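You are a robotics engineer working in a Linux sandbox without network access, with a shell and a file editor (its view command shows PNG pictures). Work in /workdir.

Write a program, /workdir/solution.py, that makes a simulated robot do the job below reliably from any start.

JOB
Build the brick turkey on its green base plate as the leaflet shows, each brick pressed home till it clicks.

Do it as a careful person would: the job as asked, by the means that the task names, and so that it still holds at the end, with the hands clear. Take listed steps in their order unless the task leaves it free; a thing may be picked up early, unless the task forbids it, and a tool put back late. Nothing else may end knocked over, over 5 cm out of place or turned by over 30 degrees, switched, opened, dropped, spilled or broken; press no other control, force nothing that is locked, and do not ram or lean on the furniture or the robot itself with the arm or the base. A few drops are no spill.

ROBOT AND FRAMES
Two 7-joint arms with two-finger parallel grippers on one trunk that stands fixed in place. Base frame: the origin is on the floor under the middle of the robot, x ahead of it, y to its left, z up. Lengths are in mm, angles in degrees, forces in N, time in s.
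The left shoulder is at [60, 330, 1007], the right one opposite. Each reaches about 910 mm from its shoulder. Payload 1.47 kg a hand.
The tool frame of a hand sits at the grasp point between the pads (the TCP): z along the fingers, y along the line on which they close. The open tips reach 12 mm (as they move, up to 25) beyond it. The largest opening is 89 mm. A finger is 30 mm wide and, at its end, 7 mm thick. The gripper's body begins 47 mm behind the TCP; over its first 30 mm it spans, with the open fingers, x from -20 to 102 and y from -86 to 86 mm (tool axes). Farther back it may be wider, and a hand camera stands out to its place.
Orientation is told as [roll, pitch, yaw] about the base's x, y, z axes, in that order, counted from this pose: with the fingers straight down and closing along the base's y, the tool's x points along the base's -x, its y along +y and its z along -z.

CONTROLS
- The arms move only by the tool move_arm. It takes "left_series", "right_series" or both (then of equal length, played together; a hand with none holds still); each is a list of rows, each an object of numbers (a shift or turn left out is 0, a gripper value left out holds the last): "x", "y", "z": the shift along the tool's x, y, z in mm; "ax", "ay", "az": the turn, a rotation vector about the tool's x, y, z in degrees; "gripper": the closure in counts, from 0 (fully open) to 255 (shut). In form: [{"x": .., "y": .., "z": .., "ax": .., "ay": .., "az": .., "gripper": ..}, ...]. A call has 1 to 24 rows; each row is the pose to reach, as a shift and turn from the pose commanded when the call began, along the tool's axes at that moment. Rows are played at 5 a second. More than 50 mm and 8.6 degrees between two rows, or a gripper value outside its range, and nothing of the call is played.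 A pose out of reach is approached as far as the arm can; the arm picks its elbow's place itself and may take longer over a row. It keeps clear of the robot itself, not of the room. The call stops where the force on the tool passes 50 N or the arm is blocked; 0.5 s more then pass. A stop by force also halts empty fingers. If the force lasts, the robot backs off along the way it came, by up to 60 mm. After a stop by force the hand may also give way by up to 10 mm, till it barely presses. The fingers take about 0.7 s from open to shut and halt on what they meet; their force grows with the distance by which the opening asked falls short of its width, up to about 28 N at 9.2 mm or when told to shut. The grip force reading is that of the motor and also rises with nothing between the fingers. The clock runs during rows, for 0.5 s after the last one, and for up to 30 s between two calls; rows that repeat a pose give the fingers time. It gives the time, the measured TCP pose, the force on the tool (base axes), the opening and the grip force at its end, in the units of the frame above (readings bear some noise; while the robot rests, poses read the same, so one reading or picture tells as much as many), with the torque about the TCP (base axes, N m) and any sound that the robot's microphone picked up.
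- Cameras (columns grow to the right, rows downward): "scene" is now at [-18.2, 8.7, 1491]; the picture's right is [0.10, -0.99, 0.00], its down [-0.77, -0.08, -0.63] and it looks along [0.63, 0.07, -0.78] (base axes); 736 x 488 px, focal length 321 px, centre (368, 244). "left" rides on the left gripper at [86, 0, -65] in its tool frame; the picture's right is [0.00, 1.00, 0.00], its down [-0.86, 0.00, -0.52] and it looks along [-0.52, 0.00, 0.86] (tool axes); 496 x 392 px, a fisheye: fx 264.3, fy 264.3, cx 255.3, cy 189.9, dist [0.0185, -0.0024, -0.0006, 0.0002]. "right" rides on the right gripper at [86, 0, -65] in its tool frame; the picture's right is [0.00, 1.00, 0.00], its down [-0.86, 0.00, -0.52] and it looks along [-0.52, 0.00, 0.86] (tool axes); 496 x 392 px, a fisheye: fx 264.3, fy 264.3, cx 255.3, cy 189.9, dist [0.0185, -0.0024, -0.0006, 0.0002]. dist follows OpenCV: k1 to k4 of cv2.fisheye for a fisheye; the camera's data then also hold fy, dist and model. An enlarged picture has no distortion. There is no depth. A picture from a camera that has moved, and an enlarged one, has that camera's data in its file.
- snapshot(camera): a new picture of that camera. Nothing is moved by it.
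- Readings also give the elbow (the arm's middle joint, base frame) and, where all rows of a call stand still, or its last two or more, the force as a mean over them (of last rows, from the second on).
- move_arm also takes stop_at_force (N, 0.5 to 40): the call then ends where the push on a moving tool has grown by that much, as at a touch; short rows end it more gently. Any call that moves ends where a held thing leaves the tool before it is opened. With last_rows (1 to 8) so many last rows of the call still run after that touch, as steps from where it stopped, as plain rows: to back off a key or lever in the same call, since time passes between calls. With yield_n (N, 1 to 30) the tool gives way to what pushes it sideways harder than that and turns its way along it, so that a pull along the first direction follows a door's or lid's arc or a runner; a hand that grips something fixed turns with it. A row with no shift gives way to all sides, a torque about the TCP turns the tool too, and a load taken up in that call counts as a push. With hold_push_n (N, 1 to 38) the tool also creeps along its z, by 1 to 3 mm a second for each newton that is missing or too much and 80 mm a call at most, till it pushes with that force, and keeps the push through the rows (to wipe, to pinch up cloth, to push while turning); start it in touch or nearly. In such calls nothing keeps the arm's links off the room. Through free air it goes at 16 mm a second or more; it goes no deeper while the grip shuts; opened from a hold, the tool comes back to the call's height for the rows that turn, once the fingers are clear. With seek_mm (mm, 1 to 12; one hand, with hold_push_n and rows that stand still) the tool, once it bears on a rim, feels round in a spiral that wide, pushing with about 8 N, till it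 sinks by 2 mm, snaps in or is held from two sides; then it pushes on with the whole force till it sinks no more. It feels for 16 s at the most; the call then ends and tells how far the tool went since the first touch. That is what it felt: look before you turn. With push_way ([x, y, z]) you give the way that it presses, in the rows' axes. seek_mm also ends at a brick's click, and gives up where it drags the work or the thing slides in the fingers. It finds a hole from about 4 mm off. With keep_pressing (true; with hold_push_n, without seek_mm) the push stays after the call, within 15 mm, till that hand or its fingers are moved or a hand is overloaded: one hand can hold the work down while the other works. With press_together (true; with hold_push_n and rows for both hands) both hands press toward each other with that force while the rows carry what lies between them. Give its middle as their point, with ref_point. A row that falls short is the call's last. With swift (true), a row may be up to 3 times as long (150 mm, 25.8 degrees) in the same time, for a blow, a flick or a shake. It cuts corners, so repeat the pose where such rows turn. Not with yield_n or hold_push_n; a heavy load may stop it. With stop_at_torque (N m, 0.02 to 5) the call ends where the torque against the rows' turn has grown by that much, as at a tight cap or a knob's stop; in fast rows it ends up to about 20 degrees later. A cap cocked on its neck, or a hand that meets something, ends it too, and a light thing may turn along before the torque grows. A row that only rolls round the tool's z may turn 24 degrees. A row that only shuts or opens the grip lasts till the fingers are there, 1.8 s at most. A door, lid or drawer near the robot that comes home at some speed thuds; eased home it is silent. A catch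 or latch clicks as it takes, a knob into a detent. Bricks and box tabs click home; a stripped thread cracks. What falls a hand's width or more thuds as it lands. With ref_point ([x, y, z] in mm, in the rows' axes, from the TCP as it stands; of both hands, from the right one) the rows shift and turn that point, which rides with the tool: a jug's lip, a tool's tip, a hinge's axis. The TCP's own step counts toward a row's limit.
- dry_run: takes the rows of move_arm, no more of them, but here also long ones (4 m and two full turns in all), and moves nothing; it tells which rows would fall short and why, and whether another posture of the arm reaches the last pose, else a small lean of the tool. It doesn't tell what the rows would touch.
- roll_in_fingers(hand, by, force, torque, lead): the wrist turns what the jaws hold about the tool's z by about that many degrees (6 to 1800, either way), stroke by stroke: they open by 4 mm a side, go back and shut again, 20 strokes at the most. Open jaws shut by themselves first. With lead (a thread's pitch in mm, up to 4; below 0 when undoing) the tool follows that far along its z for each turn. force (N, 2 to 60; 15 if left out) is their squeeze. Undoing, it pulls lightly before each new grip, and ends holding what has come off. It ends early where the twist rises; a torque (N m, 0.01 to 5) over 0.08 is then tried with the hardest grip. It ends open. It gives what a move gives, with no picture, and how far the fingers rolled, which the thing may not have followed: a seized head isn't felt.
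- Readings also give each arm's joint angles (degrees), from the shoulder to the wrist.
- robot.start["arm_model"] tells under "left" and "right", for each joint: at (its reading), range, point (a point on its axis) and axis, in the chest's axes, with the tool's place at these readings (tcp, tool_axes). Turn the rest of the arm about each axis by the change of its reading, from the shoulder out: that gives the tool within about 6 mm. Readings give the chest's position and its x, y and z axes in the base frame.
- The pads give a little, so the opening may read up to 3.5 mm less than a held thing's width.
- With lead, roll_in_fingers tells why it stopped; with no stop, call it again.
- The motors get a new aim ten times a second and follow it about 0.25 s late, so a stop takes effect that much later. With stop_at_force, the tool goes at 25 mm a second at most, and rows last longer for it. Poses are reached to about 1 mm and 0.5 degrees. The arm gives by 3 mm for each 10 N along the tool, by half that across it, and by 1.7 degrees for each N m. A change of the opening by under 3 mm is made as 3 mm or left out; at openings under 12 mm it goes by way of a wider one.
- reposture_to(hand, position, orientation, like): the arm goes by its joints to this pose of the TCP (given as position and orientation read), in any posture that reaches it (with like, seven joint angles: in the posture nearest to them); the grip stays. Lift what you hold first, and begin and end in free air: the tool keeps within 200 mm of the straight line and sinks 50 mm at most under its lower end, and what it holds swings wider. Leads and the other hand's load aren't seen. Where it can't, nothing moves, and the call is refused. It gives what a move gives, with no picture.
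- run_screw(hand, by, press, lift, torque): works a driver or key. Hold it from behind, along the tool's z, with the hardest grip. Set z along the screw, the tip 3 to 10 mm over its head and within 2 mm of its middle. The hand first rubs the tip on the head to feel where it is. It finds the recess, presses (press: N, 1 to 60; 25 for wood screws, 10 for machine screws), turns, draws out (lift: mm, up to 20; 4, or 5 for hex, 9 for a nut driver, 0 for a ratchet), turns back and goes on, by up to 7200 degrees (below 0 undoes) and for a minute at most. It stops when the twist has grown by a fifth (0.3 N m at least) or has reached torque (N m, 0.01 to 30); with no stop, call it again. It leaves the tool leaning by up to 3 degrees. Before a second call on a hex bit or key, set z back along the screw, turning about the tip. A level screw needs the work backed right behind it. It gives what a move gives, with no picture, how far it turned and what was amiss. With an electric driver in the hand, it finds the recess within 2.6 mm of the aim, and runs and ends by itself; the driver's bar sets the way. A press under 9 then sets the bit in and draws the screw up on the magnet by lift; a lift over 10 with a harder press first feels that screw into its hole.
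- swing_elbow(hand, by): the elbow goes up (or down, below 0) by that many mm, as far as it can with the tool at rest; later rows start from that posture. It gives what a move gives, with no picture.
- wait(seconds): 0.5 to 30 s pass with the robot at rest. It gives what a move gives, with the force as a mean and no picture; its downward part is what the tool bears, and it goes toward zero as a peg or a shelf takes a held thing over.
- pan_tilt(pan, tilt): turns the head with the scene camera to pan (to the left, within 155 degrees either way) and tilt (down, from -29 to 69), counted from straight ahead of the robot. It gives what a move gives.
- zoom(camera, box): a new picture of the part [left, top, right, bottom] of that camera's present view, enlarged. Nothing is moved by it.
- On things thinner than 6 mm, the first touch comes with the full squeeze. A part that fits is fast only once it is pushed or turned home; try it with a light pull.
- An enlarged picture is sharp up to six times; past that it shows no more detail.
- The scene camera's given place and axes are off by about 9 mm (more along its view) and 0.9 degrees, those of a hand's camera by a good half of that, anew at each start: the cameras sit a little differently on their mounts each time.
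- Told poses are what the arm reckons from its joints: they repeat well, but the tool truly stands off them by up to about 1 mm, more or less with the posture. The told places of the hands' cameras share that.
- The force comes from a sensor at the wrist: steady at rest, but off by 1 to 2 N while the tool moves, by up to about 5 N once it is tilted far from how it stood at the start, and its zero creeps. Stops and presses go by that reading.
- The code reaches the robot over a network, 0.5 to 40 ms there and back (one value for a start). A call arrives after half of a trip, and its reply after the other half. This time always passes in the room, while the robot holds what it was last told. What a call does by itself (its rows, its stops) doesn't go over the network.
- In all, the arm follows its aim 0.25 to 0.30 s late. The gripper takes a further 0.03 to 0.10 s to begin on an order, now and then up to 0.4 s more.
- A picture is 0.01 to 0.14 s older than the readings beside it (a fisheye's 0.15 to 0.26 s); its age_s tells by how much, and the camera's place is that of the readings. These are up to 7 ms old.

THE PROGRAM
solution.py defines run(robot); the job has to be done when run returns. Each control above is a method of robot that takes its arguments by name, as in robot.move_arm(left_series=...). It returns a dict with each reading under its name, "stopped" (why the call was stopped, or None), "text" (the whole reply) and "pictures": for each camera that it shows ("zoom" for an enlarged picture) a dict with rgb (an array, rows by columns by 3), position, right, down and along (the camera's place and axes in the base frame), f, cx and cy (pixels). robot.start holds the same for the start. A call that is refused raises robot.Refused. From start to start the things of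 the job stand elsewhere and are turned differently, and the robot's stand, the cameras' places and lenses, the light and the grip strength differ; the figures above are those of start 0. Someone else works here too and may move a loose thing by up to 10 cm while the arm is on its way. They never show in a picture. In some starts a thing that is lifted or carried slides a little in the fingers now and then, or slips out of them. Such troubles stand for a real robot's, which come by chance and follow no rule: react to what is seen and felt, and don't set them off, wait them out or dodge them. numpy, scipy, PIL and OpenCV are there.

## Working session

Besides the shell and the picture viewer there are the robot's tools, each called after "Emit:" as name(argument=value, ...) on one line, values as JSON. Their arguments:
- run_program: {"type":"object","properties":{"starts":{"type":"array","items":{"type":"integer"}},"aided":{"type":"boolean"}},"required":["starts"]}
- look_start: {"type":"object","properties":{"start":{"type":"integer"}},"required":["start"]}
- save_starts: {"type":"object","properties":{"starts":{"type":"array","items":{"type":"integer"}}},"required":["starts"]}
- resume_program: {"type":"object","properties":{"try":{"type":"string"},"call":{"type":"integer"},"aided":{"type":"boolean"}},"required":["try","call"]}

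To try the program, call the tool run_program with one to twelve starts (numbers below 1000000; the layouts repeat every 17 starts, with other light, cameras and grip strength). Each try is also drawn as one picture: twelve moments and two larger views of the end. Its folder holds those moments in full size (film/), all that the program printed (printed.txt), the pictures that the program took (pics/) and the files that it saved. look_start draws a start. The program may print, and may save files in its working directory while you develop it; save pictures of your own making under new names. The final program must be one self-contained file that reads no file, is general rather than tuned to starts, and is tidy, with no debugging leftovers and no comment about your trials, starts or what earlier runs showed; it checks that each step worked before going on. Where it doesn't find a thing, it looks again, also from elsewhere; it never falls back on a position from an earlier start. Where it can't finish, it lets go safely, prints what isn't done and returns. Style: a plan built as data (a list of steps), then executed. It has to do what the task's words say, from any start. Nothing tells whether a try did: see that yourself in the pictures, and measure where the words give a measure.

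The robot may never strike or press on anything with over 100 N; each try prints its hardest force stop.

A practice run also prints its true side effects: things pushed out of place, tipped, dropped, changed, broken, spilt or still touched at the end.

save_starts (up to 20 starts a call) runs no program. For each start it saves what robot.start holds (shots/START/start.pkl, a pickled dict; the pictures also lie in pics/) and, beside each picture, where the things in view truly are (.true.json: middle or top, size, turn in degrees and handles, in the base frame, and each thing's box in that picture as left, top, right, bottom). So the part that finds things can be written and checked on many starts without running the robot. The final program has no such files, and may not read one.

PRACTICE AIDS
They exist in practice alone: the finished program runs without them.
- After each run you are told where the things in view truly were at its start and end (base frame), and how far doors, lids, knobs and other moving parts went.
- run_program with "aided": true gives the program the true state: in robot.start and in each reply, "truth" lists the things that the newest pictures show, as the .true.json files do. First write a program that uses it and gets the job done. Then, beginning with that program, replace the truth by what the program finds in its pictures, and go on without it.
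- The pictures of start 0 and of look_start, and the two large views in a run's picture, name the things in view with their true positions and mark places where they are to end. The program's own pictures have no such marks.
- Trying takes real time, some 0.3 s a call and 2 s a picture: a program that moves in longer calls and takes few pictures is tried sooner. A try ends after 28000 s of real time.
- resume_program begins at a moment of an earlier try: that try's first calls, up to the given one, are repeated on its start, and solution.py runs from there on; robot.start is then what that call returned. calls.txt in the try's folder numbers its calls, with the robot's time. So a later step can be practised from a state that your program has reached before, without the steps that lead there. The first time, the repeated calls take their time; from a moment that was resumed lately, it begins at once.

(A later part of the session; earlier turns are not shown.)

View /workdir/runs/045_start144/film.png

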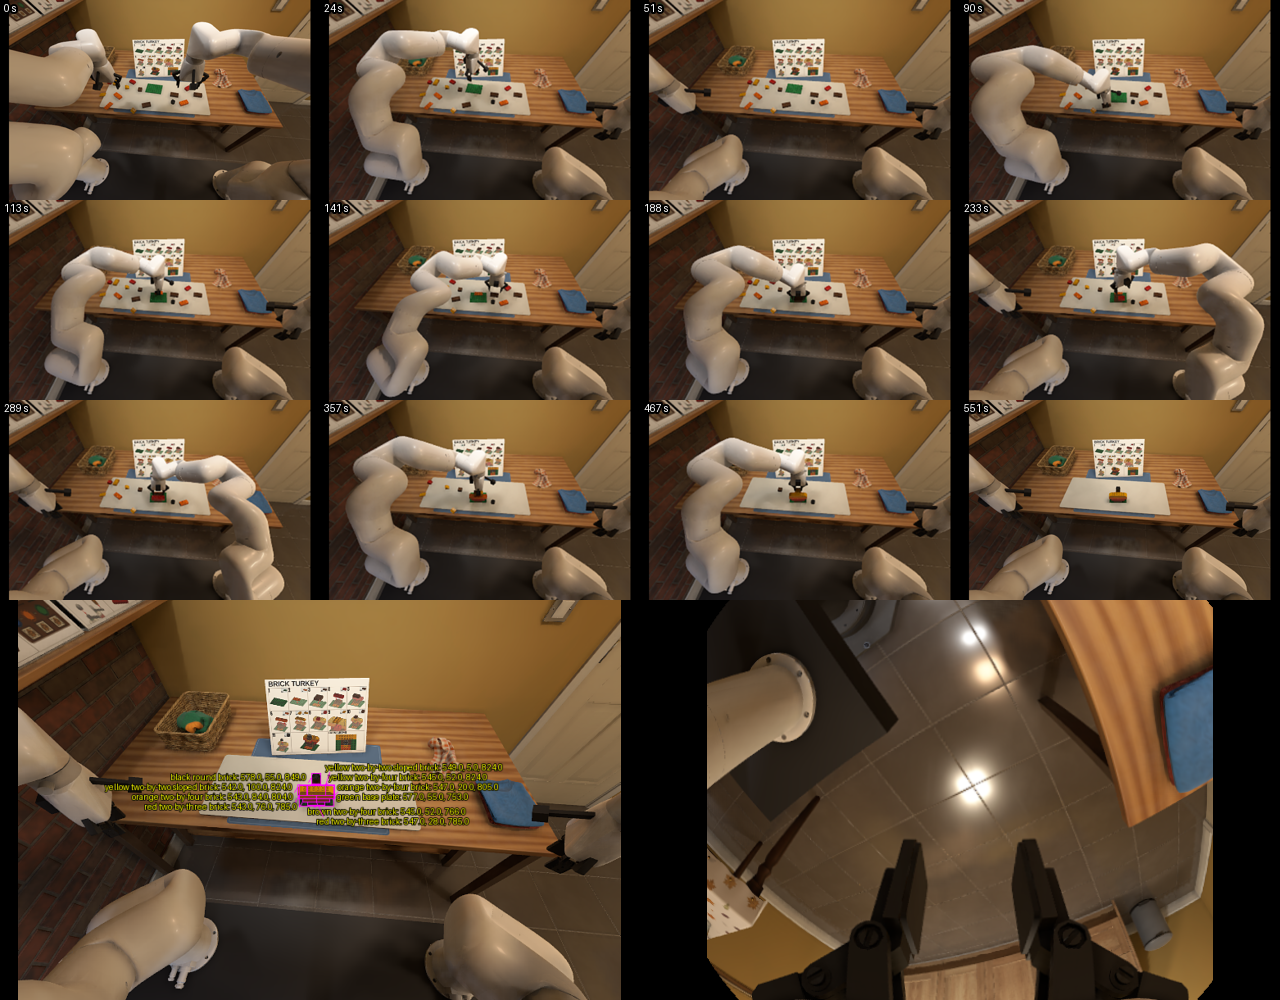

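```bash
cd /workdir && cp solution.py dev/solution_045.py && ls runs/045_start144 && head -5 runs/045_start144/calls.txt | cut -c1-250 && grep -n -i -E "stop" runs/045_start144/calls.txt | grep -v stop_at | head -10 | cut -c1-300; for s in $(seq 133 144); do echo "$s: $(cat runs/045_start$s/printed.txt | tr '\n' '|')"; done; ls start0/pics
```

```text
calls.txt
film
film.png
pics
printed.txt
solution.py
1 0.8 s move_arm
2 1.5 s move_arm
3 6.1 s move_arm
4 7.6 s move_arm
5 8.8 s reposture_to
133: The turkey is built.|
134: The turkey is built.|
135: step 2 (orange 2x4 plate): the base plate was moved|The turkey is built.|
136: The turkey is built.|
137: The turkey is built.|
138: The turkey is built.|
139: The turkey is built.|
140: The turkey is built.|
141: The turkey is built.|
142: step 3 (brown 2x4 brick): the brown 2x4 brick isn't where it was|The turkey is built.|
143: The turkey is built.|
144: The turkey is built.|
000_left.json
000_left.png
000_right.json
000_right.png
000_scene.json
000_scene.png
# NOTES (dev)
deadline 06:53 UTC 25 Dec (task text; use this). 
```

```bash
cd /workdir && cat > dev/check_end.py <<'EOF'
import sys, numpy as np
# rows: start: base x y yaw | then 15 bricks (code x y z yaw)
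WANT = {'op':[(0,-2,760)], 'b4':[(0,0,766),(0,2,766),(0,0,785)], 'r3':[(-1.5,2,785),(1.5,2,785)],
 'o4':[(-2,2,804.5),(2,2,804.5)], 'y4':[(0,2,824)], 's':[(-3,2,824),(3,2,824)], 'r2':[(0,0,804.5)],
 'yp':[(0,-.5,817)], 'b2':[(0,0,830)], 'k':[(0,0,849)]}
ORDER='op b4 b4 r3 r3 b4 o4 o4 y4 s s r2 yp b2 k'.split()
for line in sys.stdin:
    if not line.strip(): continue
    name, rest = line.split(':')
    v = np.array(rest.replace(';',' ').split(), float)
    bx, by, yaw = v[:3]; B = v[3:].reshape(15,3)
    best = None
    for t in (yaw, yaw+180):
        c,s = np.cos(np.radians(t)), np.sin(np.radians(t))
        L = np.c_[(B[:,:2]-[bx,by])@np.array([[c,-s],[s,c]]), B[:,2]]
        worst=0; used=set()
        for code,p in zip(ORDER,L):
            d=[np.abs(p-np.array([16*a,16*b,z])).max() for a,b,z in WANT[code]]
            used.add((code,int(np.argmin(d)))); worst=max(worst,min(d))
        if best is None or worst<best[0]: best=(worst,len(used))
    print(name, 'worst offset %.1f mm, %d distinct places'%best)
EOF
python dev/check_end.py <<'EOF'
133: 545 78 -96; 576 75 760; 513 81 766; 545 78 785; 511 57 785; 515 105 785; 545 78 766; 510 49 805; 516 113 805; 513 81 824; 518 129 824; 508 33 824; 545 78 805; 553 77 817; 545 78 830; 545 78 849
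134: 617 8 -7; 621 40 760; 617 8 766; 617 9 785; 589 -20 785; 637 -26 785; 613 -23 766; 645 -27 805; 581 -19 804; 613 -23 824; 565 -17 824; 660 -29 824; 617 9 805; 618 16 817; 617 9 830; 617 9 849
135: 580 26 -21; 592 56 760; 580 26 766; 580 26 785; 591 -12 785; 546 5 785; 569 -3 766; 599 -15 805; 539 8 804; 569 -3 824; 524 14 824; 613 -21 824; 580 26 805; 583 34 817; 581 26 830; 581 26 849
136: 595 20 -53; 621 40 760; 595 20 785; 570 1 766; 584 -18 785; 555 20 785; 595 20 766; 589 -24 805; 550 27 804; 570 1 824; 541 39 824; 599 -37 824; 595 20 805; 602 25 817; 595 20 830; 596 20 849
137: 600 14 98; 632 18 760; 600 14 766; 600 14 785; 571 -14 785; 565 33 785; 568 9 766; 573 -22 805; 564 41 804; 568 10 824; 575 -38 824; 562 57 824; 600 14 804; 608 15 817; 600 14 830; 600 14 849
138: 589 0 149; 605 28 760; 572 -27 766; 589 0 766; 593 -39 785; 552 -15 785; 589 0 785; 545 -11 804; 600 -44 805; 572 -27 824; 613 -52 824; 531 -2 824; 589 0 805; 593 7 817; 589 0 830; 589 0 849
139: 596 -25 -133; 620 -46 760; 573 -3 766; 596 -25 785; 589 15 785; 557 -21 785; 596 -25 766; 551 -27 804; 595 20 805; 573 -3 824; 540 -38 824; 606 32 824; 597 -25 804; 602 -30 817; 597 -25 830; 597 -25 849
140: 560 -59 151; 576 -31 760; 544 -87 766; 560 -59 785; 565 -98 785; 523 -75 785; 560 -59 766; 572 -102 804; 517 -71 804; 544 -86 824; 503 -63 824; 586 -110 824; 560 -59 805; 564 -52 817; 560 -59 830; 560 -59 849
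141: 514 -45 -172; 518 -77 760; 510 -14 766; 514 -45 785; 534 -11 785; 486 -17 785; 514 -45 766; 478 -18 805; 542 -10 804; 510 -14 824; 558 -7 824; 462 -20 824; 514 -45 805; 515 -53 817; 514 -46 830; 514 -46 849
142: 451 -38 -97; 483 -42 760; 451 -38 766; 420 -34 766; 417 -58 785; 423 -10 785; 451 -38 785; 416 -66 805; 424 -2 805; 420 -34 824; 426 14 824; 414 -81 824; 451 -38 805; 459 -39 817; 451 -38 830; 451 -38 849
143: 561 -7 -153; 576 -35 760; 561 -7 766; 546 22 766; 525 11 785; 568 33 785; 561 -7 785; 518 7 805; 575 37 805; 546 22 824; 504 0 824; 589 44 824; 561 -7 805; 565 -14 817; 561 -7 830; 561 -7 849
144: 577 55 -86; 609 57 760; 545 52 766; 577 55 785; 543 76 785; 547 28 785; 577 55 766; 547 20 805; 543 84 804; 545 52 824; 542 100 824; 549 5 824; 577 55 805; 585 55 817; 577 55 830; 578 55 849
EOF
```

```text
133 worst offset 0.9 mm, 15 distinct places
134 worst offset 1.0 mm, 15 distinct places
135 worst offset 1.0 mm, 15 distinct places
136 worst offset 0.9 mm, 15 distinct places
137 worst offset 0.6 mm, 15 distinct places
138 worst offset 0.7 mm, 15 distinct places
139 worst offset 1.0 mm, 15 distinct places
140 worst offset 0.9 mm, 15 distinct places
141 worst offset 1.2 mm, 15 distinct places
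142 worst offset 0.8 mm, 15 distinct places
143 worst offset 0.8 mm, 15 distinct places
144 worst offset 1.0 mm, 15 distinct places
```

Emit:
run_program(starts=[145,146,147,148,149,150,151,152,153,154,155,156])

```text
start 145: the program ran to its end; ended at 577 s after 370 calls; force stops 0; side effects: none; picture: runs/046_start145/film.png
truly, at the start (base frame, mm): green base plate middle [601.0, 4.0, 753.0], turned -126.0 degrees; orange two-by-four building plate middle [681.0, 279.0, 753.0], turned -156.0 degrees; brown two-by-four brick middle [407.0, -117.0, 760.0], turned 83.0 degrees; brown two-by-four brick middle [543.0, -341.0, 760.0], turned 76.0 degrees; red two-by-three brick middle [657.0, -157.0, 760.0], turned 118.0 degrees; red two-by-three brick middle [457.0, 273.0, 760.0], turned 66.0 degrees; brown two-by-four brick middle [585.0, -124.0, 760.0], turned 168.0 degrees; orange two-by-four brick middle [427.0, -305.0, 760.0], turned -44.0 degrees; orange two-by-four brick middle [588.0, 317.0, 760.0], turned 88.0 degrees; yellow two-by-four brick middle [493.0, 395.0, 760.0], turned -131.0 degrees; yellow two-by-two sloped brick middle [395.0, 403.0, 757.0], turned 7.0 degrees; yellow two-by-two sloped brick middle [609.0, 226.0, 760.0], turned -147.0 degrees; red two-by-two brick middle [625.0, 478.0, 752.0], turned 69.0 degrees; yellow two-by-three building plate middle [458.0, 483.0, 745.0], turned -41.0 degrees; brown two-by-two brick middle [617.0, 169.0, 760.0], turned -104.0 degrees; black round brick middle [560.0, 140.0, 760.0], turned -87.0 degrees
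truly, at the end (base frame, mm): green base plate middle [597.0, 1.0, 753.0], turned -129.0 degrees; orange two-by-four building plate middle [622.0, -19.0, 760.0], turned -129.0 degrees; brown two-by-four brick middle [597.0, 1.0, 766.0], turned 51.0 degrees; brown two-by-four brick middle [597.0, 1.0, 785.0], turned 51.0 degrees; red two-by-three brick middle [587.0, 40.0, 785.0], turned 51.0 degrees; red two-by-three brick middle [557.0, 3.0, 785.0], turned 51.0 degrees; brown two-by-four brick middle [572.0, 21.0, 766.0], turned -129.0 degrees; orange two-by-four brick middle [552.0, -4.0, 804.0], turned 51.0 degrees; orange two-by-four brick middle [593.0, 46.0, 805.0], turned 51.0 degrees; yellow two-by-four brick middle [572.0, 21.0, 824.0], turned -129.0 degrees; yellow two-by-two sloped brick middle [542.0, -16.0, 824.0], turned -129.0 degrees; yellow two-by-two sloped brick middle [603.0, 58.0, 824.0], turned 51.0 degrees; red two-by-two brick middle [597.0, 1.0, 805.0], turned 141.0 degrees; yellow two-by-three building plate middle [603.0, -4.0, 817.0], turned -39.0 degrees; brown two-by-two brick middle [597.0, 1.0, 830.0], turned -129.0 degrees; black round brick middle [598.0, 1.0, 849.0], turned -129.0 degrees
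The turkey is built.

start 146: the program ran to its end; ended at 575 s after 373 calls; force stops 0; side effects: none; picture: runs/046_start146/film.png
truly, at the start (base frame, mm): green base plate middle [555.0, -25.0, 753.0], turned 90.0 degrees; orange two-by-four building plate middle [459.0, 227.0, 753.0], turned 89.0 degrees; brown two-by-four brick middle [427.0, -194.0, 760.0], turned 117.0 degrees; brown two-by-four brick middle [503.0, -499.0, 752.0], turned 151.0 degrees; red two-by-three brick middle [481.0, -275.0, 760.0], turned -61.0 degrees; red two-by-three brick middle [620.0, 267.0, 760.0], turned 120.0 degrees; brown two-by-four brick middle [556.0, -137.0, 760.0], turned 121.0 degrees; orange two-by-four brick middle [617.0, -273.0, 760.0], turned 139.0 degrees; orange two-by-four brick middle [550.0, 193.0, 760.0], turned 161.0 degrees; yellow two-by-four brick middle [683.0, 311.0, 760.0], turned -100.0 degrees; yellow two-by-two sloped brick middle [396.0, 203.0, 757.0], turned -111.0 degrees; yellow two-by-two sloped brick middle [625.0, 197.0, 760.0], turned 176.0 degrees; red two-by-two brick middle [622.0, 341.0, 760.0], turned -167.0 degrees; yellow two-by-three building plate middle [643.0, 431.0, 745.0], turned 23.0 degrees; brown two-by-two brick middle [610.0, 93.0, 760.0], turned -88.0 degrees; black round brick middle [499.0, 83.0, 760.0], turned 115.0 degrees
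truly, at the end (base frame, mm): green base plate middle [554.0, -27.0, 753.0], turned 89.0 degrees; orange two-by-four building plate middle [586.0, -28.0, 760.0], turned 90.0 degrees; brown two-by-four brick middle [554.0, -27.0, 766.0], turned 89.0 degrees; brown two-by-four brick middle [554.0, -27.0, 785.0], turned 89.0 degrees; red two-by-three brick middle [523.0, -3.0, 785.0], turned -91.0 degrees; red two-by-three brick middle [522.0, -51.0, 785.0], turned 89.0 degrees; brown two-by-four brick middle [522.0, -27.0, 766.0], turned 89.0 degrees; orange two-by-four brick middle [522.0, -59.0, 805.0], turned 90.0 degrees; orange two-by-four brick middle [523.0, 5.0, 805.0], turned 90.0 degrees; yellow two-by-four brick middle [522.0, -27.0, 824.0], turned -90.0 degrees; yellow two-by-two sloped brick middle [522.0, -75.0, 824.0], turned -90.0 degrees; yellow two-by-two sloped brick middle [523.0, 21.0, 824.0], turned 90.0 degrees; red two-by-two brick middle [554.0, -27.0, 805.0], turned 179.0 degrees; yellow two-by-three building plate middle [563.0, -27.0, 817.0], turned -1.0 degrees; brown two-by-two brick middle [555.0, -27.0, 830.0], turned -91.0 degrees; black round brick middle [555.0, -27.0, 849.0], turned -1.0 degrees
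step 2 (orange 2x4 plate): the fingers didn't close on the orange 2x4 plate
The turkey is built.

start 147: the program ran to its end; ended at 558 s after 374 calls; force stops 0; side effects: none; picture: runs/046_start147/film.png
truly, at the start (base frame, mm): green base plate middle [624.0, 136.0, 753.0], turned 133.0 degrees; orange two-by-four building plate middle [696.0, 391.0, 753.0], turned -78.0 degrees; brown two-by-four brick middle [490.0, 219.0, 760.0], turned 72.0 degrees; brown two-by-four brick middle [622.0, -260.0, 760.0], turned 18.0 degrees; red two-by-three brick middle [666.0, -167.0, 760.0], turned 25.0 degrees; red two-by-three brick middle [705.0, 315.0, 760.0], turned -41.0 degrees; brown two-by-four brick middle [580.0, -4.0, 760.0], turned -30.0 degrees; orange two-by-four brick middle [472.0, -160.0, 760.0], turned -75.0 degrees; orange two-by-four brick middle [545.0, 365.0, 760.0], turned 84.0 degrees; yellow two-by-four brick middle [530.0, 539.0, 758.0], turned -111.0 degrees; yellow two-by-two sloped brick middle [447.0, 43.0, 757.0], turned 74.0 degrees; yellow two-by-two sloped brick middle [641.0, 324.0, 760.0], turned 92.0 degrees; red two-by-two brick middle [700.0, 475.0, 760.0], turned 107.0 degrees; yellow two-by-three building plate middle [665.0, 603.0, 745.0], turned -53.0 degrees; brown two-by-two brick middle [641.0, 256.0, 760.0], turned 90.0 degrees; black round brick middle [586.0, 282.0, 760.0], turned -158.0 degrees
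truly, at the end (base frame, mm): green base plate middle [541.0, 78.0, 753.0], turned 133.0 degrees; orange two-by-four building plate middle [564.0, 99.0, 760.0], turned -47.0 degrees; brown two-by-four brick middle [541.0, 78.0, 766.0], turned 133.0 degrees; brown two-by-four brick middle [541.0, 78.0, 785.0], turned -47.0 degrees; red two-by-three brick middle [501.0, 74.0, 785.0], turned 133.0 degrees; red two-by-three brick middle [533.0, 38.0, 785.0], turned -47.0 degrees; brown two-by-four brick middle [517.0, 56.0, 766.0], turned -47.0 degrees; orange two-by-four brick middle [539.0, 32.0, 805.0], turned -47.0 degrees; orange two-by-four brick middle [495.0, 79.0, 804.0], turned 133.0 degrees; yellow two-by-four brick middle [517.0, 56.0, 824.0], turned 133.0 degrees; yellow two-by-two sloped brick middle [485.0, 91.0, 824.0], turned 133.0 degrees; yellow two-by-two sloped brick middle [550.0, 21.0, 824.0], turned -47.0 degrees; red two-by-two brick middle [541.0, 78.0, 805.0], turned 133.0 degrees; yellow two-by-three building plate middle [547.0, 83.0, 817.0], turned -137.0 degrees; brown two-by-two brick middle [541.0, 78.0, 830.0], turned 43.0 degrees; black round brick middle [541.0, 78.0, 849.0], turned -137.0 degrees
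The turkey is built.

start 148: the program ran to its end; ended at 649 s after 399 calls; force stops 0; side effects: none; picture: runs/046_start148/film.png
truly, at the start (base frame, mm): green base plate middle [687.0, -89.0, 753.0], turned -134.0 degrees; orange two-by-four building plate middle [559.0, 177.0, 753.0], turned 89.0 degrees; brown two-by-four brick middle [493.0, -242.0, 757.0], turned -72.0 degrees; brown two-by-four brick middle [684.0, -422.0, 760.0], turned 72.0 degrees; red two-by-three brick middle [681.0, -304.0, 760.0], turned -119.0 degrees; red two-by-three brick middle [697.0, 110.0, 760.0], turned -15.0 degrees; brown two-by-four brick middle [664.0, -221.0, 760.0], turned 10.0 degrees; orange two-by-four brick middle [512.0, -334.0, 760.0], turned 39.0 degrees; orange two-by-four brick middle [624.0, 162.0, 760.0], turned 88.0 degrees; yellow two-by-four brick middle [568.0, 396.0, 752.0], turned 10.0 degrees; yellow two-by-two sloped brick middle [531.0, -10.0, 760.0], turned 88.0 degrees; yellow two-by-two sloped brick middle [777.0, 151.0, 760.0], turned 120.0 degrees; red two-by-two brick middle [790.0, 297.0, 760.0], turned 138.0 degrees; yellow two-by-three building plate middle [555.0, 273.0, 753.0], turned -91.0 degrees; brown two-by-two brick middle [725.0, 56.0, 760.0], turned -71.0 degrees; black round brick middle [623.0, 76.0, 760.0], turned -92.0 degrees
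truly, at the end (base frame, mm): green base plate middle [580.0, -27.0, 753.0], turned -131.0 degrees; orange two-by-four building plate middle [604.0, -48.0, 760.0], turned 49.0 degrees; brown two-by-four brick middle [580.0, -27.0, 785.0], turned -131.0 degrees; brown two-by-four brick middle [580.0, -27.0, 766.0], turned 49.0 degrees; red two-by-three brick middle [540.0, -24.0, 785.0], turned -131.0 degrees; red two-by-three brick middle [572.0, 12.0, 785.0], turned 49.0 degrees; brown two-by-four brick middle [556.0, -6.0, 766.0], turned 49.0 degrees; orange two-by-four brick middle [577.0, 18.0, 804.0], turned 49.0 degrees; orange two-by-four brick middle [535.0, -30.0, 805.0], turned 49.0 degrees; yellow two-by-four brick middle [556.0, -6.0, 824.0], turned 49.0 degrees; yellow two-by-two sloped brick middle [525.0, -42.0, 824.0], turned -131.0 degrees; yellow two-by-two sloped brick middle [588.0, 30.0, 824.0], turned 49.0 degrees; red two-by-two brick middle [580.0, -27.0, 804.0], turned 139.0 degrees; yellow two-by-three building plate middle [586.0, -33.0, 817.0], turned -41.0 degrees; brown two-by-two brick middle [580.0, -27.0, 830.0], turned -41.0 degrees; black round brick middle [580.0, -27.0, 849.0], turned 139.0 degrees
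step 3 (brown 2x4 brick): the brown 2x4 brick isn't where it was
The turkey is built.

start 149: the program ran to its end; ended at 614 s after 394 calls; force stops 0; side effects: none; picture: runs/046_start149/film.png
truly, at the start (base frame, mm): green base plate middle [659.0, -85.0, 753.0], turned 61.0 degrees; orange two-by-four building plate middle [740.0, 133.0, 753.0], turned -171.0 degrees; brown two-by-four brick middle [526.0, -91.0, 760.0], turned -4.0 degrees; brown two-by-four brick middle [582.0, -438.0, 760.0], turned 84.0 degrees; red two-by-three brick middle [498.0, -323.0, 760.0], turned 111.0 degrees; red two-by-three brick middle [680.0, 213.0, 760.0], turned 119.0 degrees; brown two-by-four brick middle [534.0, -199.0, 760.0], turned -15.0 degrees; orange two-by-four brick middle [668.0, -278.0, 760.0], turned -33.0 degrees; orange two-by-four brick middle [647.0, 130.0, 760.0], turned 144.0 degrees; yellow two-by-four brick middle [722.0, 298.0, 760.0], turned -82.0 degrees; yellow two-by-two sloped brick middle [516.0, 27.0, 760.0], turned 153.0 degrees; yellow two-by-two sloped brick middle [466.0, 160.0, 760.0], turned 45.0 degrees; red two-by-two brick middle [577.0, 238.0, 760.0], turned -36.0 degrees; yellow two-by-three building plate middle [516.0, 350.0, 750.0], turned 52.0 degrees; brown two-by-two brick middle [641.0, 56.0, 760.0], turned 90.0 degrees; black round brick middle [573.0, 76.0, 760.0], turned -92.0 degrees
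truly, at the end (base frame, mm): green base plate middle [575.0, -51.0, 753.0], turned 57.0 degrees; orange two-by-four building plate middle [602.0, -69.0, 760.0], turned -123.0 degrees; brown two-by-four brick middle [548.0, -34.0, 766.0], turned 57.0 degrees; brown two-by-four brick middle [575.0, -51.0, 785.0], turned 57.0 degrees; red two-by-three brick middle [535.0, -54.0, 785.0], turned 57.0 degrees; red two-by-three brick middle [561.0, -14.0, 785.0], turned 57.0 degrees; brown two-by-four brick middle [575.0, -51.0, 766.0], turned -123.0 degrees; orange two-by-four brick middle [531.0, -61.0, 805.0], turned 57.0 degrees; orange two-by-four brick middle [566.0, -7.0, 804.0], turned 57.0 degrees; yellow two-by-four brick middle [548.0, -34.0, 824.0], turned -123.0 degrees; yellow two-by-two sloped brick middle [575.0, 6.0, 824.0], turned 57.0 degrees; yellow two-by-two sloped brick middle [522.0, -74.0, 824.0], turned -123.0 degrees; red two-by-two brick middle [575.0, -51.0, 804.0], turned -33.0 degrees; yellow two-by-three building plate middle [582.0, -56.0, 817.0], turned -33.0 degrees; brown two-by-two brick middle [575.0, -51.0, 830.0], turned 57.0 degrees; black round brick middle [576.0, -51.0, 849.0], turned 147.0 degrees
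The turkey is built.

start 150: the program ran to its end; ended at 549 s after 361 calls; force stops 0; side effects: none; picture: runs/046_start150/film.png
truly, at the start (base frame, mm): green base plate middle [585.0, 81.0, 753.0], turned -98.0 degrees; orange two-by-four building plate middle [560.0, 339.0, 753.0], turned 77.0 degrees; brown two-by-four brick middle [432.0, 18.0, 760.0], turned -57.0 degrees; brown two-by-four brick middle [464.0, -337.0, 757.0], turned 175.0 degrees; red two-by-three brick middle [592.0, -131.0, 760.0], turned 54.0 degrees; red two-by-three brick middle [661.0, 371.0, 760.0], turned -170.0 degrees; brown two-by-four brick middle [545.0, -46.0, 760.0], turned -81.0 degrees; orange two-by-four brick middle [459.0, -196.0, 760.0], turned 99.0 degrees; orange two-by-four brick middle [507.0, 311.0, 760.0], turned 88.0 degrees; yellow two-by-four brick middle [568.0, 544.0, 752.0], turned -50.0 degrees; yellow two-by-two sloped brick middle [480.0, 242.0, 760.0], turned -174.0 degrees; yellow two-by-two sloped brick middle [582.0, 263.0, 760.0], turned 86.0 degrees; red two-by-two brick middle [425.0, 537.0, 752.0], turned 170.0 degrees; yellow two-by-three building plate middle [492.0, 442.0, 753.0], turned 27.0 degrees; brown two-by-two brick middle [574.0, 204.0, 760.0], turned 90.0 degrees; black round brick middle [506.0, 193.0, 760.0], turned 179.0 degrees
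truly, at the end (base frame, mm): green base plate middle [548.0, 77.0, 753.0], turned -99.0 degrees; orange two-by-four building plate middle [580.0, 72.0, 760.0], turned 81.0 degrees; brown two-by-four brick middle [517.0, 82.0, 766.0], turned -99.0 degrees; brown two-by-four brick middle [548.0, 77.0, 785.0], turned 81.0 degrees; red two-by-three brick middle [513.0, 58.0, 785.0], turned 81.0 degrees; red two-by-three brick middle [521.0, 106.0, 785.0], turned -99.0 degrees; brown two-by-four brick middle [548.0, 77.0, 766.0], turned -99.0 degrees; orange two-by-four brick middle [512.0, 50.0, 804.0], turned 81.0 degrees; orange two-by-four brick middle [522.0, 113.0, 804.0], turned 81.0 degrees; yellow two-by-four brick middle [517.0, 82.0, 824.0], turned -99.0 degrees; yellow two-by-two sloped brick middle [525.0, 129.0, 824.0], turned 81.0 degrees; yellow two-by-two sloped brick middle [509.0, 35.0, 824.0], turned -99.0 degrees; red two-by-two brick middle [548.0, 77.0, 805.0], turned 171.0 degrees; yellow two-by-three building plate middle [556.0, 76.0, 817.0], turned -9.0 degrees; brown two-by-two brick middle [549.0, 77.0, 830.0], turned 81.0 degrees; black round brick middle [549.0, 77.0, 849.0], turned 81.0 degrees
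step 4 (red 2x3 brick): stopped in row 7 (left hand): the held thing left the tool; the commanded pose is now the measured one
The turkey is built.

start 151: the program ran to its end; ended at 772 s after 460 calls; force stops 0; side effects: none; picture: runs/046_start151/film.png
truly, at the start (base frame, mm): green base plate middle [729.0, 89.0, 753.0], turned -20.0 degrees; orange two-by-four building plate middle [607.0, 299.0, 753.0], turned -15.0 degrees; brown two-by-four brick middle [589.0, 8.0, 760.0], turned 151.0 degrees; brown two-by-four brick middle [660.0, -266.0, 760.0], turned -175.0 degrees; red two-by-three brick middle [665.0, -198.0, 760.0], turned 89.0 degrees; red two-by-three brick middle [688.0, 298.0, 760.0], turned 77.0 degrees; brown two-by-four brick middle [701.0, -45.0, 760.0], turned -106.0 degrees; orange two-by-four brick middle [579.0, -180.0, 760.0], turned -84.0 degrees; orange two-by-four brick middle [809.0, 336.0, 760.0], turned 41.0 degrees; yellow two-by-four brick middle [644.0, 411.0, 760.0], turned 159.0 degrees; yellow two-by-two sloped brick middle [562.0, 73.0, 760.0], turned -158.0 degrees; yellow two-by-two sloped brick middle [568.0, 468.0, 760.0], turned -109.0 degrees; red two-by-two brick middle [765.0, 490.0, 756.0], turned -174.0 degrees; yellow two-by-three building plate middle [795.0, 430.0, 753.0], turned 146.0 degrees; brown two-by-two brick middle [741.0, 206.0, 760.0], turned 90.0 degrees; black round brick middle [673.0, 226.0, 760.0], turned -92.0 degrees
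truly, at the end (base frame, mm): green base plate middle [619.0, 12.0, 753.0], turned -10.0 degrees; orange two-by-four building plate middle [624.0, 43.0, 760.0], turned -10.0 degrees; brown two-by-four brick middle [619.0, 12.0, 766.0], turned 170.0 degrees; brown two-by-four brick middle [619.0, 12.0, 785.0], turned 170.0 degrees; red two-by-three brick middle [590.0, -16.0, 785.0], turned -10.0 degrees; red two-by-three brick middle [637.0, -24.0, 785.0], turned -10.0 degrees; brown two-by-four brick middle [613.0, -20.0, 766.0], turned 170.0 degrees; orange two-by-four brick middle [645.0, -25.0, 805.0], turned 170.0 degrees; orange two-by-four brick middle [582.0, -14.0, 804.0], turned -10.0 degrees; yellow two-by-four brick middle [613.0, -20.0, 824.0], turned 170.0 degrees; yellow two-by-two sloped brick middle [661.0, -28.0, 824.0], turned -10.0 degrees; yellow two-by-two sloped brick middle [566.0, -12.0, 824.0], turned 170.0 degrees; red two-by-two brick middle [619.0, 12.0, 805.0], turned -100.0 degrees; yellow two-by-three building plate middle [620.0, 20.0, 817.0], turned 80.0 degrees; brown two-by-two brick middle [619.0, 12.0, 830.0], turned 80.0 degrees; black round brick middle [619.0, 12.0, 849.0], turned -100.0 degrees
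step 7 (yellow sloped brick): the fingers didn't close on the yellow sloped brick
The turkey is built.

start 152: the program ran to its end; ended at 565 s after 365 calls; force stops 0; side effects: none; picture: runs/046_start152/film.png
truly, at the start (base frame, mm): green base plate middle [636.0, 110.0, 753.0], turned -24.0 degrees; orange two-by-four building plate middle [502.0, 387.0, 753.0], turned 156.0 degrees; brown two-by-four brick middle [509.0, -42.0, 760.0], turned -93.0 degrees; brown two-by-four brick middle [665.0, -196.0, 760.0], turned -110.0 degrees; red two-by-three brick middle [648.0, -90.0, 760.0], turned 135.0 degrees; red two-by-three brick middle [666.0, 385.0, 760.0], turned 9.0 degrees; brown two-by-four brick middle [576.0, -11.0, 760.0], turned 32.0 degrees; orange two-by-four brick middle [498.0, -282.0, 760.0], turned 42.0 degrees; orange two-by-four brick middle [743.0, 313.0, 760.0], turned -32.0 degrees; yellow two-by-four brick middle [519.0, 586.0, 752.0], turned 159.0 degrees; yellow two-by-two sloped brick middle [490.0, 65.0, 760.0], turned -145.0 degrees; yellow two-by-two sloped brick middle [648.0, 308.0, 760.0], turned 91.0 degrees; red two-by-two brick middle [643.0, 588.0, 752.0], turned -106.0 degrees; yellow two-by-three building plate middle [489.0, 481.0, 753.0], turned 103.0 degrees; brown two-by-two brick middle [647.0, 239.0, 760.0], turned 89.0 degrees; black round brick middle [579.0, 261.0, 760.0], turned -93.0 degrees
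truly, at the end (base frame, mm): green base plate middle [561.0, 64.0, 753.0], turned -19.0 degrees; orange two-by-four building plate middle [571.0, 94.0, 760.0], turned 161.0 degrees; brown two-by-four brick middle [561.0, 64.0, 766.0], turned -19.0 degrees; brown two-by-four brick middle [561.0, 64.0, 785.0], turned -19.0 degrees; red two-by-three brick middle [527.0, 42.0, 785.0], turned 161.0 degrees; red two-by-three brick middle [573.0, 26.0, 785.0], turned -19.0 degrees; brown two-by-four brick middle [550.0, 34.0, 766.0], turned -19.0 degrees; orange two-by-four brick middle [580.0, 23.0, 805.0], turned 161.0 degrees; orange two-by-four brick middle [520.0, 44.0, 804.0], turned -19.0 degrees; yellow two-by-four brick middle [550.0, 34.0, 824.0], turned 161.0 degrees; yellow two-by-two sloped brick middle [505.0, 50.0, 824.0], turned 161.0 degrees; yellow two-by-two sloped brick middle [595.0, 18.0, 824.0], turned -19.0 degrees; red two-by-two brick middle [561.0, 64.0, 805.0], turned -109.0 degrees; yellow two-by-three building plate middle [563.0, 72.0, 817.0], turned 71.0 degrees; brown two-by-two brick middle [561.0, 64.0, 830.0], turned 71.0 degrees; black round brick middle [561.0, 64.0, 849.0], turned -109.0 degrees
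The turkey is built.

start 153: the program ran to its end; ended at 583 s after 374 calls; force stops 0; side effects: none; picture: runs/046_start153/film.png
truly, at the start (base frame, mm): green base plate middle [669.0, 33.0, 753.0], turned -61.0 degrees; orange two-by-four building plate middle [463.0, 248.0, 753.0], turned 171.0 degrees; brown two-by-four brick middle [479.0, 48.0, 760.0], turned -170.0 degrees; brown two-by-four brick middle [654.0, -365.0, 760.0], turned 112.0 degrees; red two-by-three brick middle [670.0, -214.0, 760.0], turned 42.0 degrees; red two-by-three brick middle [702.0, 209.0, 760.0], turned -106.0 degrees; brown two-by-four brick middle [547.0, -69.0, 760.0], turned -49.0 degrees; orange two-by-four brick middle [495.0, -211.0, 760.0], turned -11.0 degrees; orange two-by-four brick middle [583.0, 275.0, 760.0], turned 108.0 degrees; yellow two-by-four brick middle [480.0, 435.0, 758.0], turned -30.0 degrees; yellow two-by-two sloped brick middle [458.0, -26.0, 760.0], turned 26.0 degrees; yellow two-by-two sloped brick middle [743.0, 275.0, 760.0], turned -7.0 degrees; red two-by-two brick middle [589.0, 468.0, 752.0], turned -26.0 degrees; yellow two-by-three building plate middle [720.0, 438.0, 751.0], turned -59.0 degrees; brown two-by-two brick middle [623.0, 172.0, 760.0], turned -18.0 degrees; black round brick middle [573.0, 176.0, 760.0], turned -92.0 degrees
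truly, at the end (base frame, mm): green base plate middle [588.0, 18.0, 753.0], turned -64.0 degrees; orange two-by-four building plate middle [616.0, 32.0, 760.0], turned 116.0 degrees; brown two-by-four brick middle [588.0, 18.0, 785.0], turned 116.0 degrees; brown two-by-four brick middle [559.0, 4.0, 766.0], turned 116.0 degrees; red two-by-three brick middle [569.0, -17.0, 785.0], turned 116.0 degrees; red two-by-three brick middle [548.0, 26.0, 785.0], turned -64.0 degrees; brown two-by-four brick middle [588.0, 18.0, 766.0], turned -64.0 degrees; orange two-by-four brick middle [573.0, -25.0, 805.0], turned -64.0 degrees; orange two-by-four brick middle [545.0, 33.0, 804.0], turned 116.0 degrees; yellow two-by-four brick middle [559.0, 4.0, 824.0], turned -64.0 degrees; yellow two-by-two sloped brick middle [538.0, 47.0, 824.0], turned 116.0 degrees; yellow two-by-two sloped brick middle [580.0, -39.0, 824.0], turned -64.0 degrees; red two-by-two brick middle [588.0, 18.0, 804.0], turned -64.0 degrees; yellow two-by-three building plate middle [595.0, 21.0, 817.0], turned 26.0 degrees; brown two-by-two brick middle [588.0, 18.0, 830.0], turned 26.0 degrees; black round brick middle [588.0, 18.0, 849.0], turned -64.0 degrees
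The turkey is built.

start 154: the program ran to its end; ended at 604 s after 377 calls; force stops 0; side effects: none; picture: runs/046_start154/film.png
truly, at the start (base frame, mm): green base plate middle [721.0, 75.0, 753.0], turned 104.0 degrees; orange two-by-four building plate middle [559.0, 377.0, 753.0], turned 89.0 degrees; brown two-by-four brick middle [498.0, 129.0, 759.0], turned 137.0 degrees; brown two-by-four brick middle [615.0, -291.0, 757.0], turned 117.0 degrees; red two-by-three brick middle [577.0, -131.0, 760.0], turned 106.0 degrees; red two-by-three brick middle [710.0, 404.0, 760.0], turned -168.0 degrees; brown two-by-four brick middle [625.0, -25.0, 760.0], turned 93.0 degrees; orange two-by-four brick middle [707.0, -108.0, 760.0], turned 145.0 degrees; orange two-by-four brick middle [624.0, 362.0, 760.0], turned 88.0 degrees; yellow two-by-four brick middle [748.0, 488.0, 760.0], turned -3.0 degrees; yellow two-by-two sloped brick middle [494.0, 245.0, 756.0], turned -1.0 degrees; yellow two-by-two sloped brick middle [783.0, 308.0, 760.0], turned -118.0 degrees; red two-by-two brick middle [692.0, 575.0, 752.0], turned -82.0 degrees; yellow two-by-three building plate middle [539.0, 513.0, 753.0], turned -136.0 degrees; brown two-by-two brick middle [691.0, 256.0, 760.0], turned 90.0 degrees; black round brick middle [641.0, 264.0, 760.0], turned 42.0 degrees
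truly, at the end (base frame, mm): green base plate middle [589.0, 12.0, 753.0], turned 107.0 degrees; orange two-by-four building plate middle [620.0, 22.0, 760.0], turned 107.0 degrees; brown two-by-four brick middle [589.0, 12.0, 766.0], turned 107.0 degrees; brown two-by-four brick middle [558.0, 3.0, 766.0], turned 107.0 degrees; red two-by-three brick middle [565.0, -20.0, 785.0], turned 107.0 degrees; red two-by-three brick middle [551.0, 26.0, 785.0], turned 107.0 degrees; brown two-by-four brick middle [589.0, 12.0, 785.0], turned 107.0 degrees; orange two-by-four brick middle [568.0, -28.0, 805.0], turned 107.0 degrees; orange two-by-four brick middle [549.0, 34.0, 804.0], turned 107.0 degrees; yellow two-by-four brick middle [559.0, 3.0, 824.0], turned -73.0 degrees; yellow two-by-two sloped brick middle [572.0, -43.0, 824.0], turned -73.0 degrees; yellow two-by-two sloped brick middle [544.0, 49.0, 824.0], turned 107.0 degrees; red two-by-two brick middle [589.0, 12.0, 805.0], turned -73.0 degrees; yellow two-by-three building plate middle [597.0, 15.0, 817.0], turned -163.0 degrees; brown two-by-two brick middle [589.0, 12.0, 830.0], turned 107.0 degrees; black round brick middle [590.0, 12.0, 849.0], turned 17.0 degrees
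step 5 (brown 2x4 brick): the brown 2x4 brick isn't where it was
The turkey is built.

start 155: the program ran to its end; ended at 615 s after 417 calls; force stops 1, the hardest at 50 N; side effects: none; picture: runs/046_start155/film.png
truly, at the start (base frame, mm): green base plate middle [634.0, -4.0, 753.0], turned 148.0 degrees; orange two-by-four building plate middle [459.0, 227.0, 753.0], turned 89.0 degrees; brown two-by-four brick middle [413.0, -189.0, 760.0], turned 99.0 degrees; brown two-by-four brick middle [608.0, -395.0, 760.0], turned 94.0 degrees; red two-by-three brick middle [550.0, -253.0, 760.0], turned 80.0 degrees; red two-by-three brick middle [609.0, 263.0, 760.0], turned 94.0 degrees; brown two-by-four brick middle [584.0, -145.0, 760.0], turned 65.0 degrees; orange two-by-four brick middle [623.0, -299.0, 760.0], turned -159.0 degrees; orange two-by-four brick middle [540.0, 199.0, 760.0], turned -81.0 degrees; yellow two-by-four brick middle [444.0, 451.0, 752.0], turned 32.0 degrees; yellow two-by-two sloped brick middle [410.0, 80.0, 760.0], turned 32.0 degrees; yellow two-by-two sloped brick middle [649.0, 195.0, 760.0], turned -134.0 degrees; red two-by-two brick middle [520.0, 312.0, 760.0], turned -158.0 degrees; yellow two-by-three building plate middle [664.0, 338.0, 753.0], turned -30.0 degrees; brown two-by-two brick middle [591.0, 106.0, 760.0], turned 90.0 degrees; black round brick middle [515.0, 95.0, 760.0], turned 148.0 degrees
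truly, at the end (base frame, mm): green base plate middle [577.0, -22.0, 753.0], turned 149.0 degrees; orange two-by-four building plate middle [593.0, 5.0, 760.0], turned 149.0 degrees; brown two-by-four brick middle [577.0, -22.0, 766.0], turned 149.0 degrees; brown two-by-four brick middle [577.0, -22.0, 785.0], turned 149.0 degrees; red two-by-three brick middle [540.0, -37.0, 785.0], turned 149.0 degrees; red two-by-three brick middle [581.0, -62.0, 785.0], turned -31.0 degrees; brown two-by-four brick middle [560.0, -49.0, 766.0], turned 149.0 degrees; orange two-by-four brick middle [588.0, -66.0, 805.0], turned 149.0 degrees; orange two-by-four brick middle [533.0, -33.0, 805.0], turned -31.0 degrees; yellow two-by-four brick middle [560.0, -49.0, 824.0], turned -31.0 degrees; yellow two-by-two sloped brick middle [601.0, -74.0, 824.0], turned -31.0 degrees; yellow two-by-two sloped brick middle [519.0, -25.0, 824.0], turned 149.0 degrees; red two-by-two brick middle [577.0, -22.0, 805.0], turned -121.0 degrees; yellow two-by-three building plate middle [581.0, -15.0, 817.0], turned 59.0 degrees; brown two-by-two brick middle [577.0, -22.0, 830.0], turned 59.0 degrees; black round brick middle [577.0, -22.0, 849.0], turned 149.0 degrees
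step 2 (orange 2x4 plate): the base plate was moved
step 7 (yellow 2x4 brick): stopped in row 9 (left hand): the held thing left the tool; the commanded pose is now the measured one
The turkey is built.

start 156: the program ran to its end; ended at 541 s after 363 calls; force stops 0; side effects: none; picture: runs/046_start156/film.png
truly, at the start (base frame, mm): green base plate middle [599.0, -30.0, 753.0], turned -133.0 degrees; orange two-by-four building plate middle [439.0, 244.0, 753.0], turned -105.0 degrees; brown two-by-four brick middle [415.0, -65.0, 760.0], turned 108.0 degrees; brown two-by-four brick middle [564.0, -363.0, 760.0], turned 23.0 degrees; red two-by-three brick middle [599.0, -207.0, 760.0], turned 165.0 degrees; red two-by-three brick middle [610.0, 178.0, 760.0], turned -58.0 degrees; brown two-by-four brick middle [560.0, -145.0, 760.0], turned -172.0 degrees; orange two-by-four brick middle [632.0, -287.0, 760.0], turned -166.0 degrees; orange two-by-four brick middle [410.0, 330.0, 760.0], turned -164.0 degrees; yellow two-by-four brick middle [542.0, 329.0, 760.0], turned -58.0 degrees; yellow two-by-two sloped brick middle [414.0, 38.0, 760.0], turned -5.0 degrees; yellow two-by-two sloped brick middle [655.0, 252.0, 760.0], turned 40.0 degrees; red two-by-two brick middle [616.0, 357.0, 760.0], turned -103.0 degrees; yellow two-by-three building plate middle [465.0, 420.0, 745.0], turned 84.0 degrees; brown two-by-two brick middle [614.0, 114.0, 760.0], turned 119.0 degrees; black round brick middle [523.0, 99.0, 760.0], turned 143.0 degrees
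truly, at the end (base frame, mm): green base plate middle [591.0, -24.0, 753.0], turned -133.0 degrees; orange two-by-four building plate middle [615.0, -46.0, 760.0], turned -133.0 degrees; brown two-by-four brick middle [568.0, -2.0, 766.0], turned 47.0 degrees; brown two-by-four brick middle [591.0, -24.0, 785.0], turned 47.0 degrees; red two-by-three brick middle [584.0, 16.0, 785.0], turned -133.0 degrees; red two-by-three brick middle [551.0, -19.0, 785.0], turned -133.0 degrees; brown two-by-four brick middle [591.0, -24.0, 766.0], turned -133.0 degrees; orange two-by-four brick middle [546.0, -25.0, 804.0], turned -133.0 degrees; orange two-by-four brick middle [590.0, 22.0, 804.0], turned -133.0 degrees; yellow two-by-four brick middle [568.0, -2.0, 824.0], turned -133.0 degrees; yellow two-by-two sloped brick middle [535.0, -37.0, 824.0], turned -133.0 degrees; yellow two-by-two sloped brick middle [600.0, 33.0, 824.0], turned 47.0 degrees; red two-by-two brick middle [591.0, -24.0, 805.0], turned -133.0 degrees; yellow two-by-three building plate middle [597.0, -29.0, 817.0], turned -43.0 degrees; brown two-by-two brick middle [591.0, -24.0, 830.0], turned 47.0 degrees; black round brick middle [592.0, -24.0, 849.0], turned 47.0 degrees
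The turkey is built.
```

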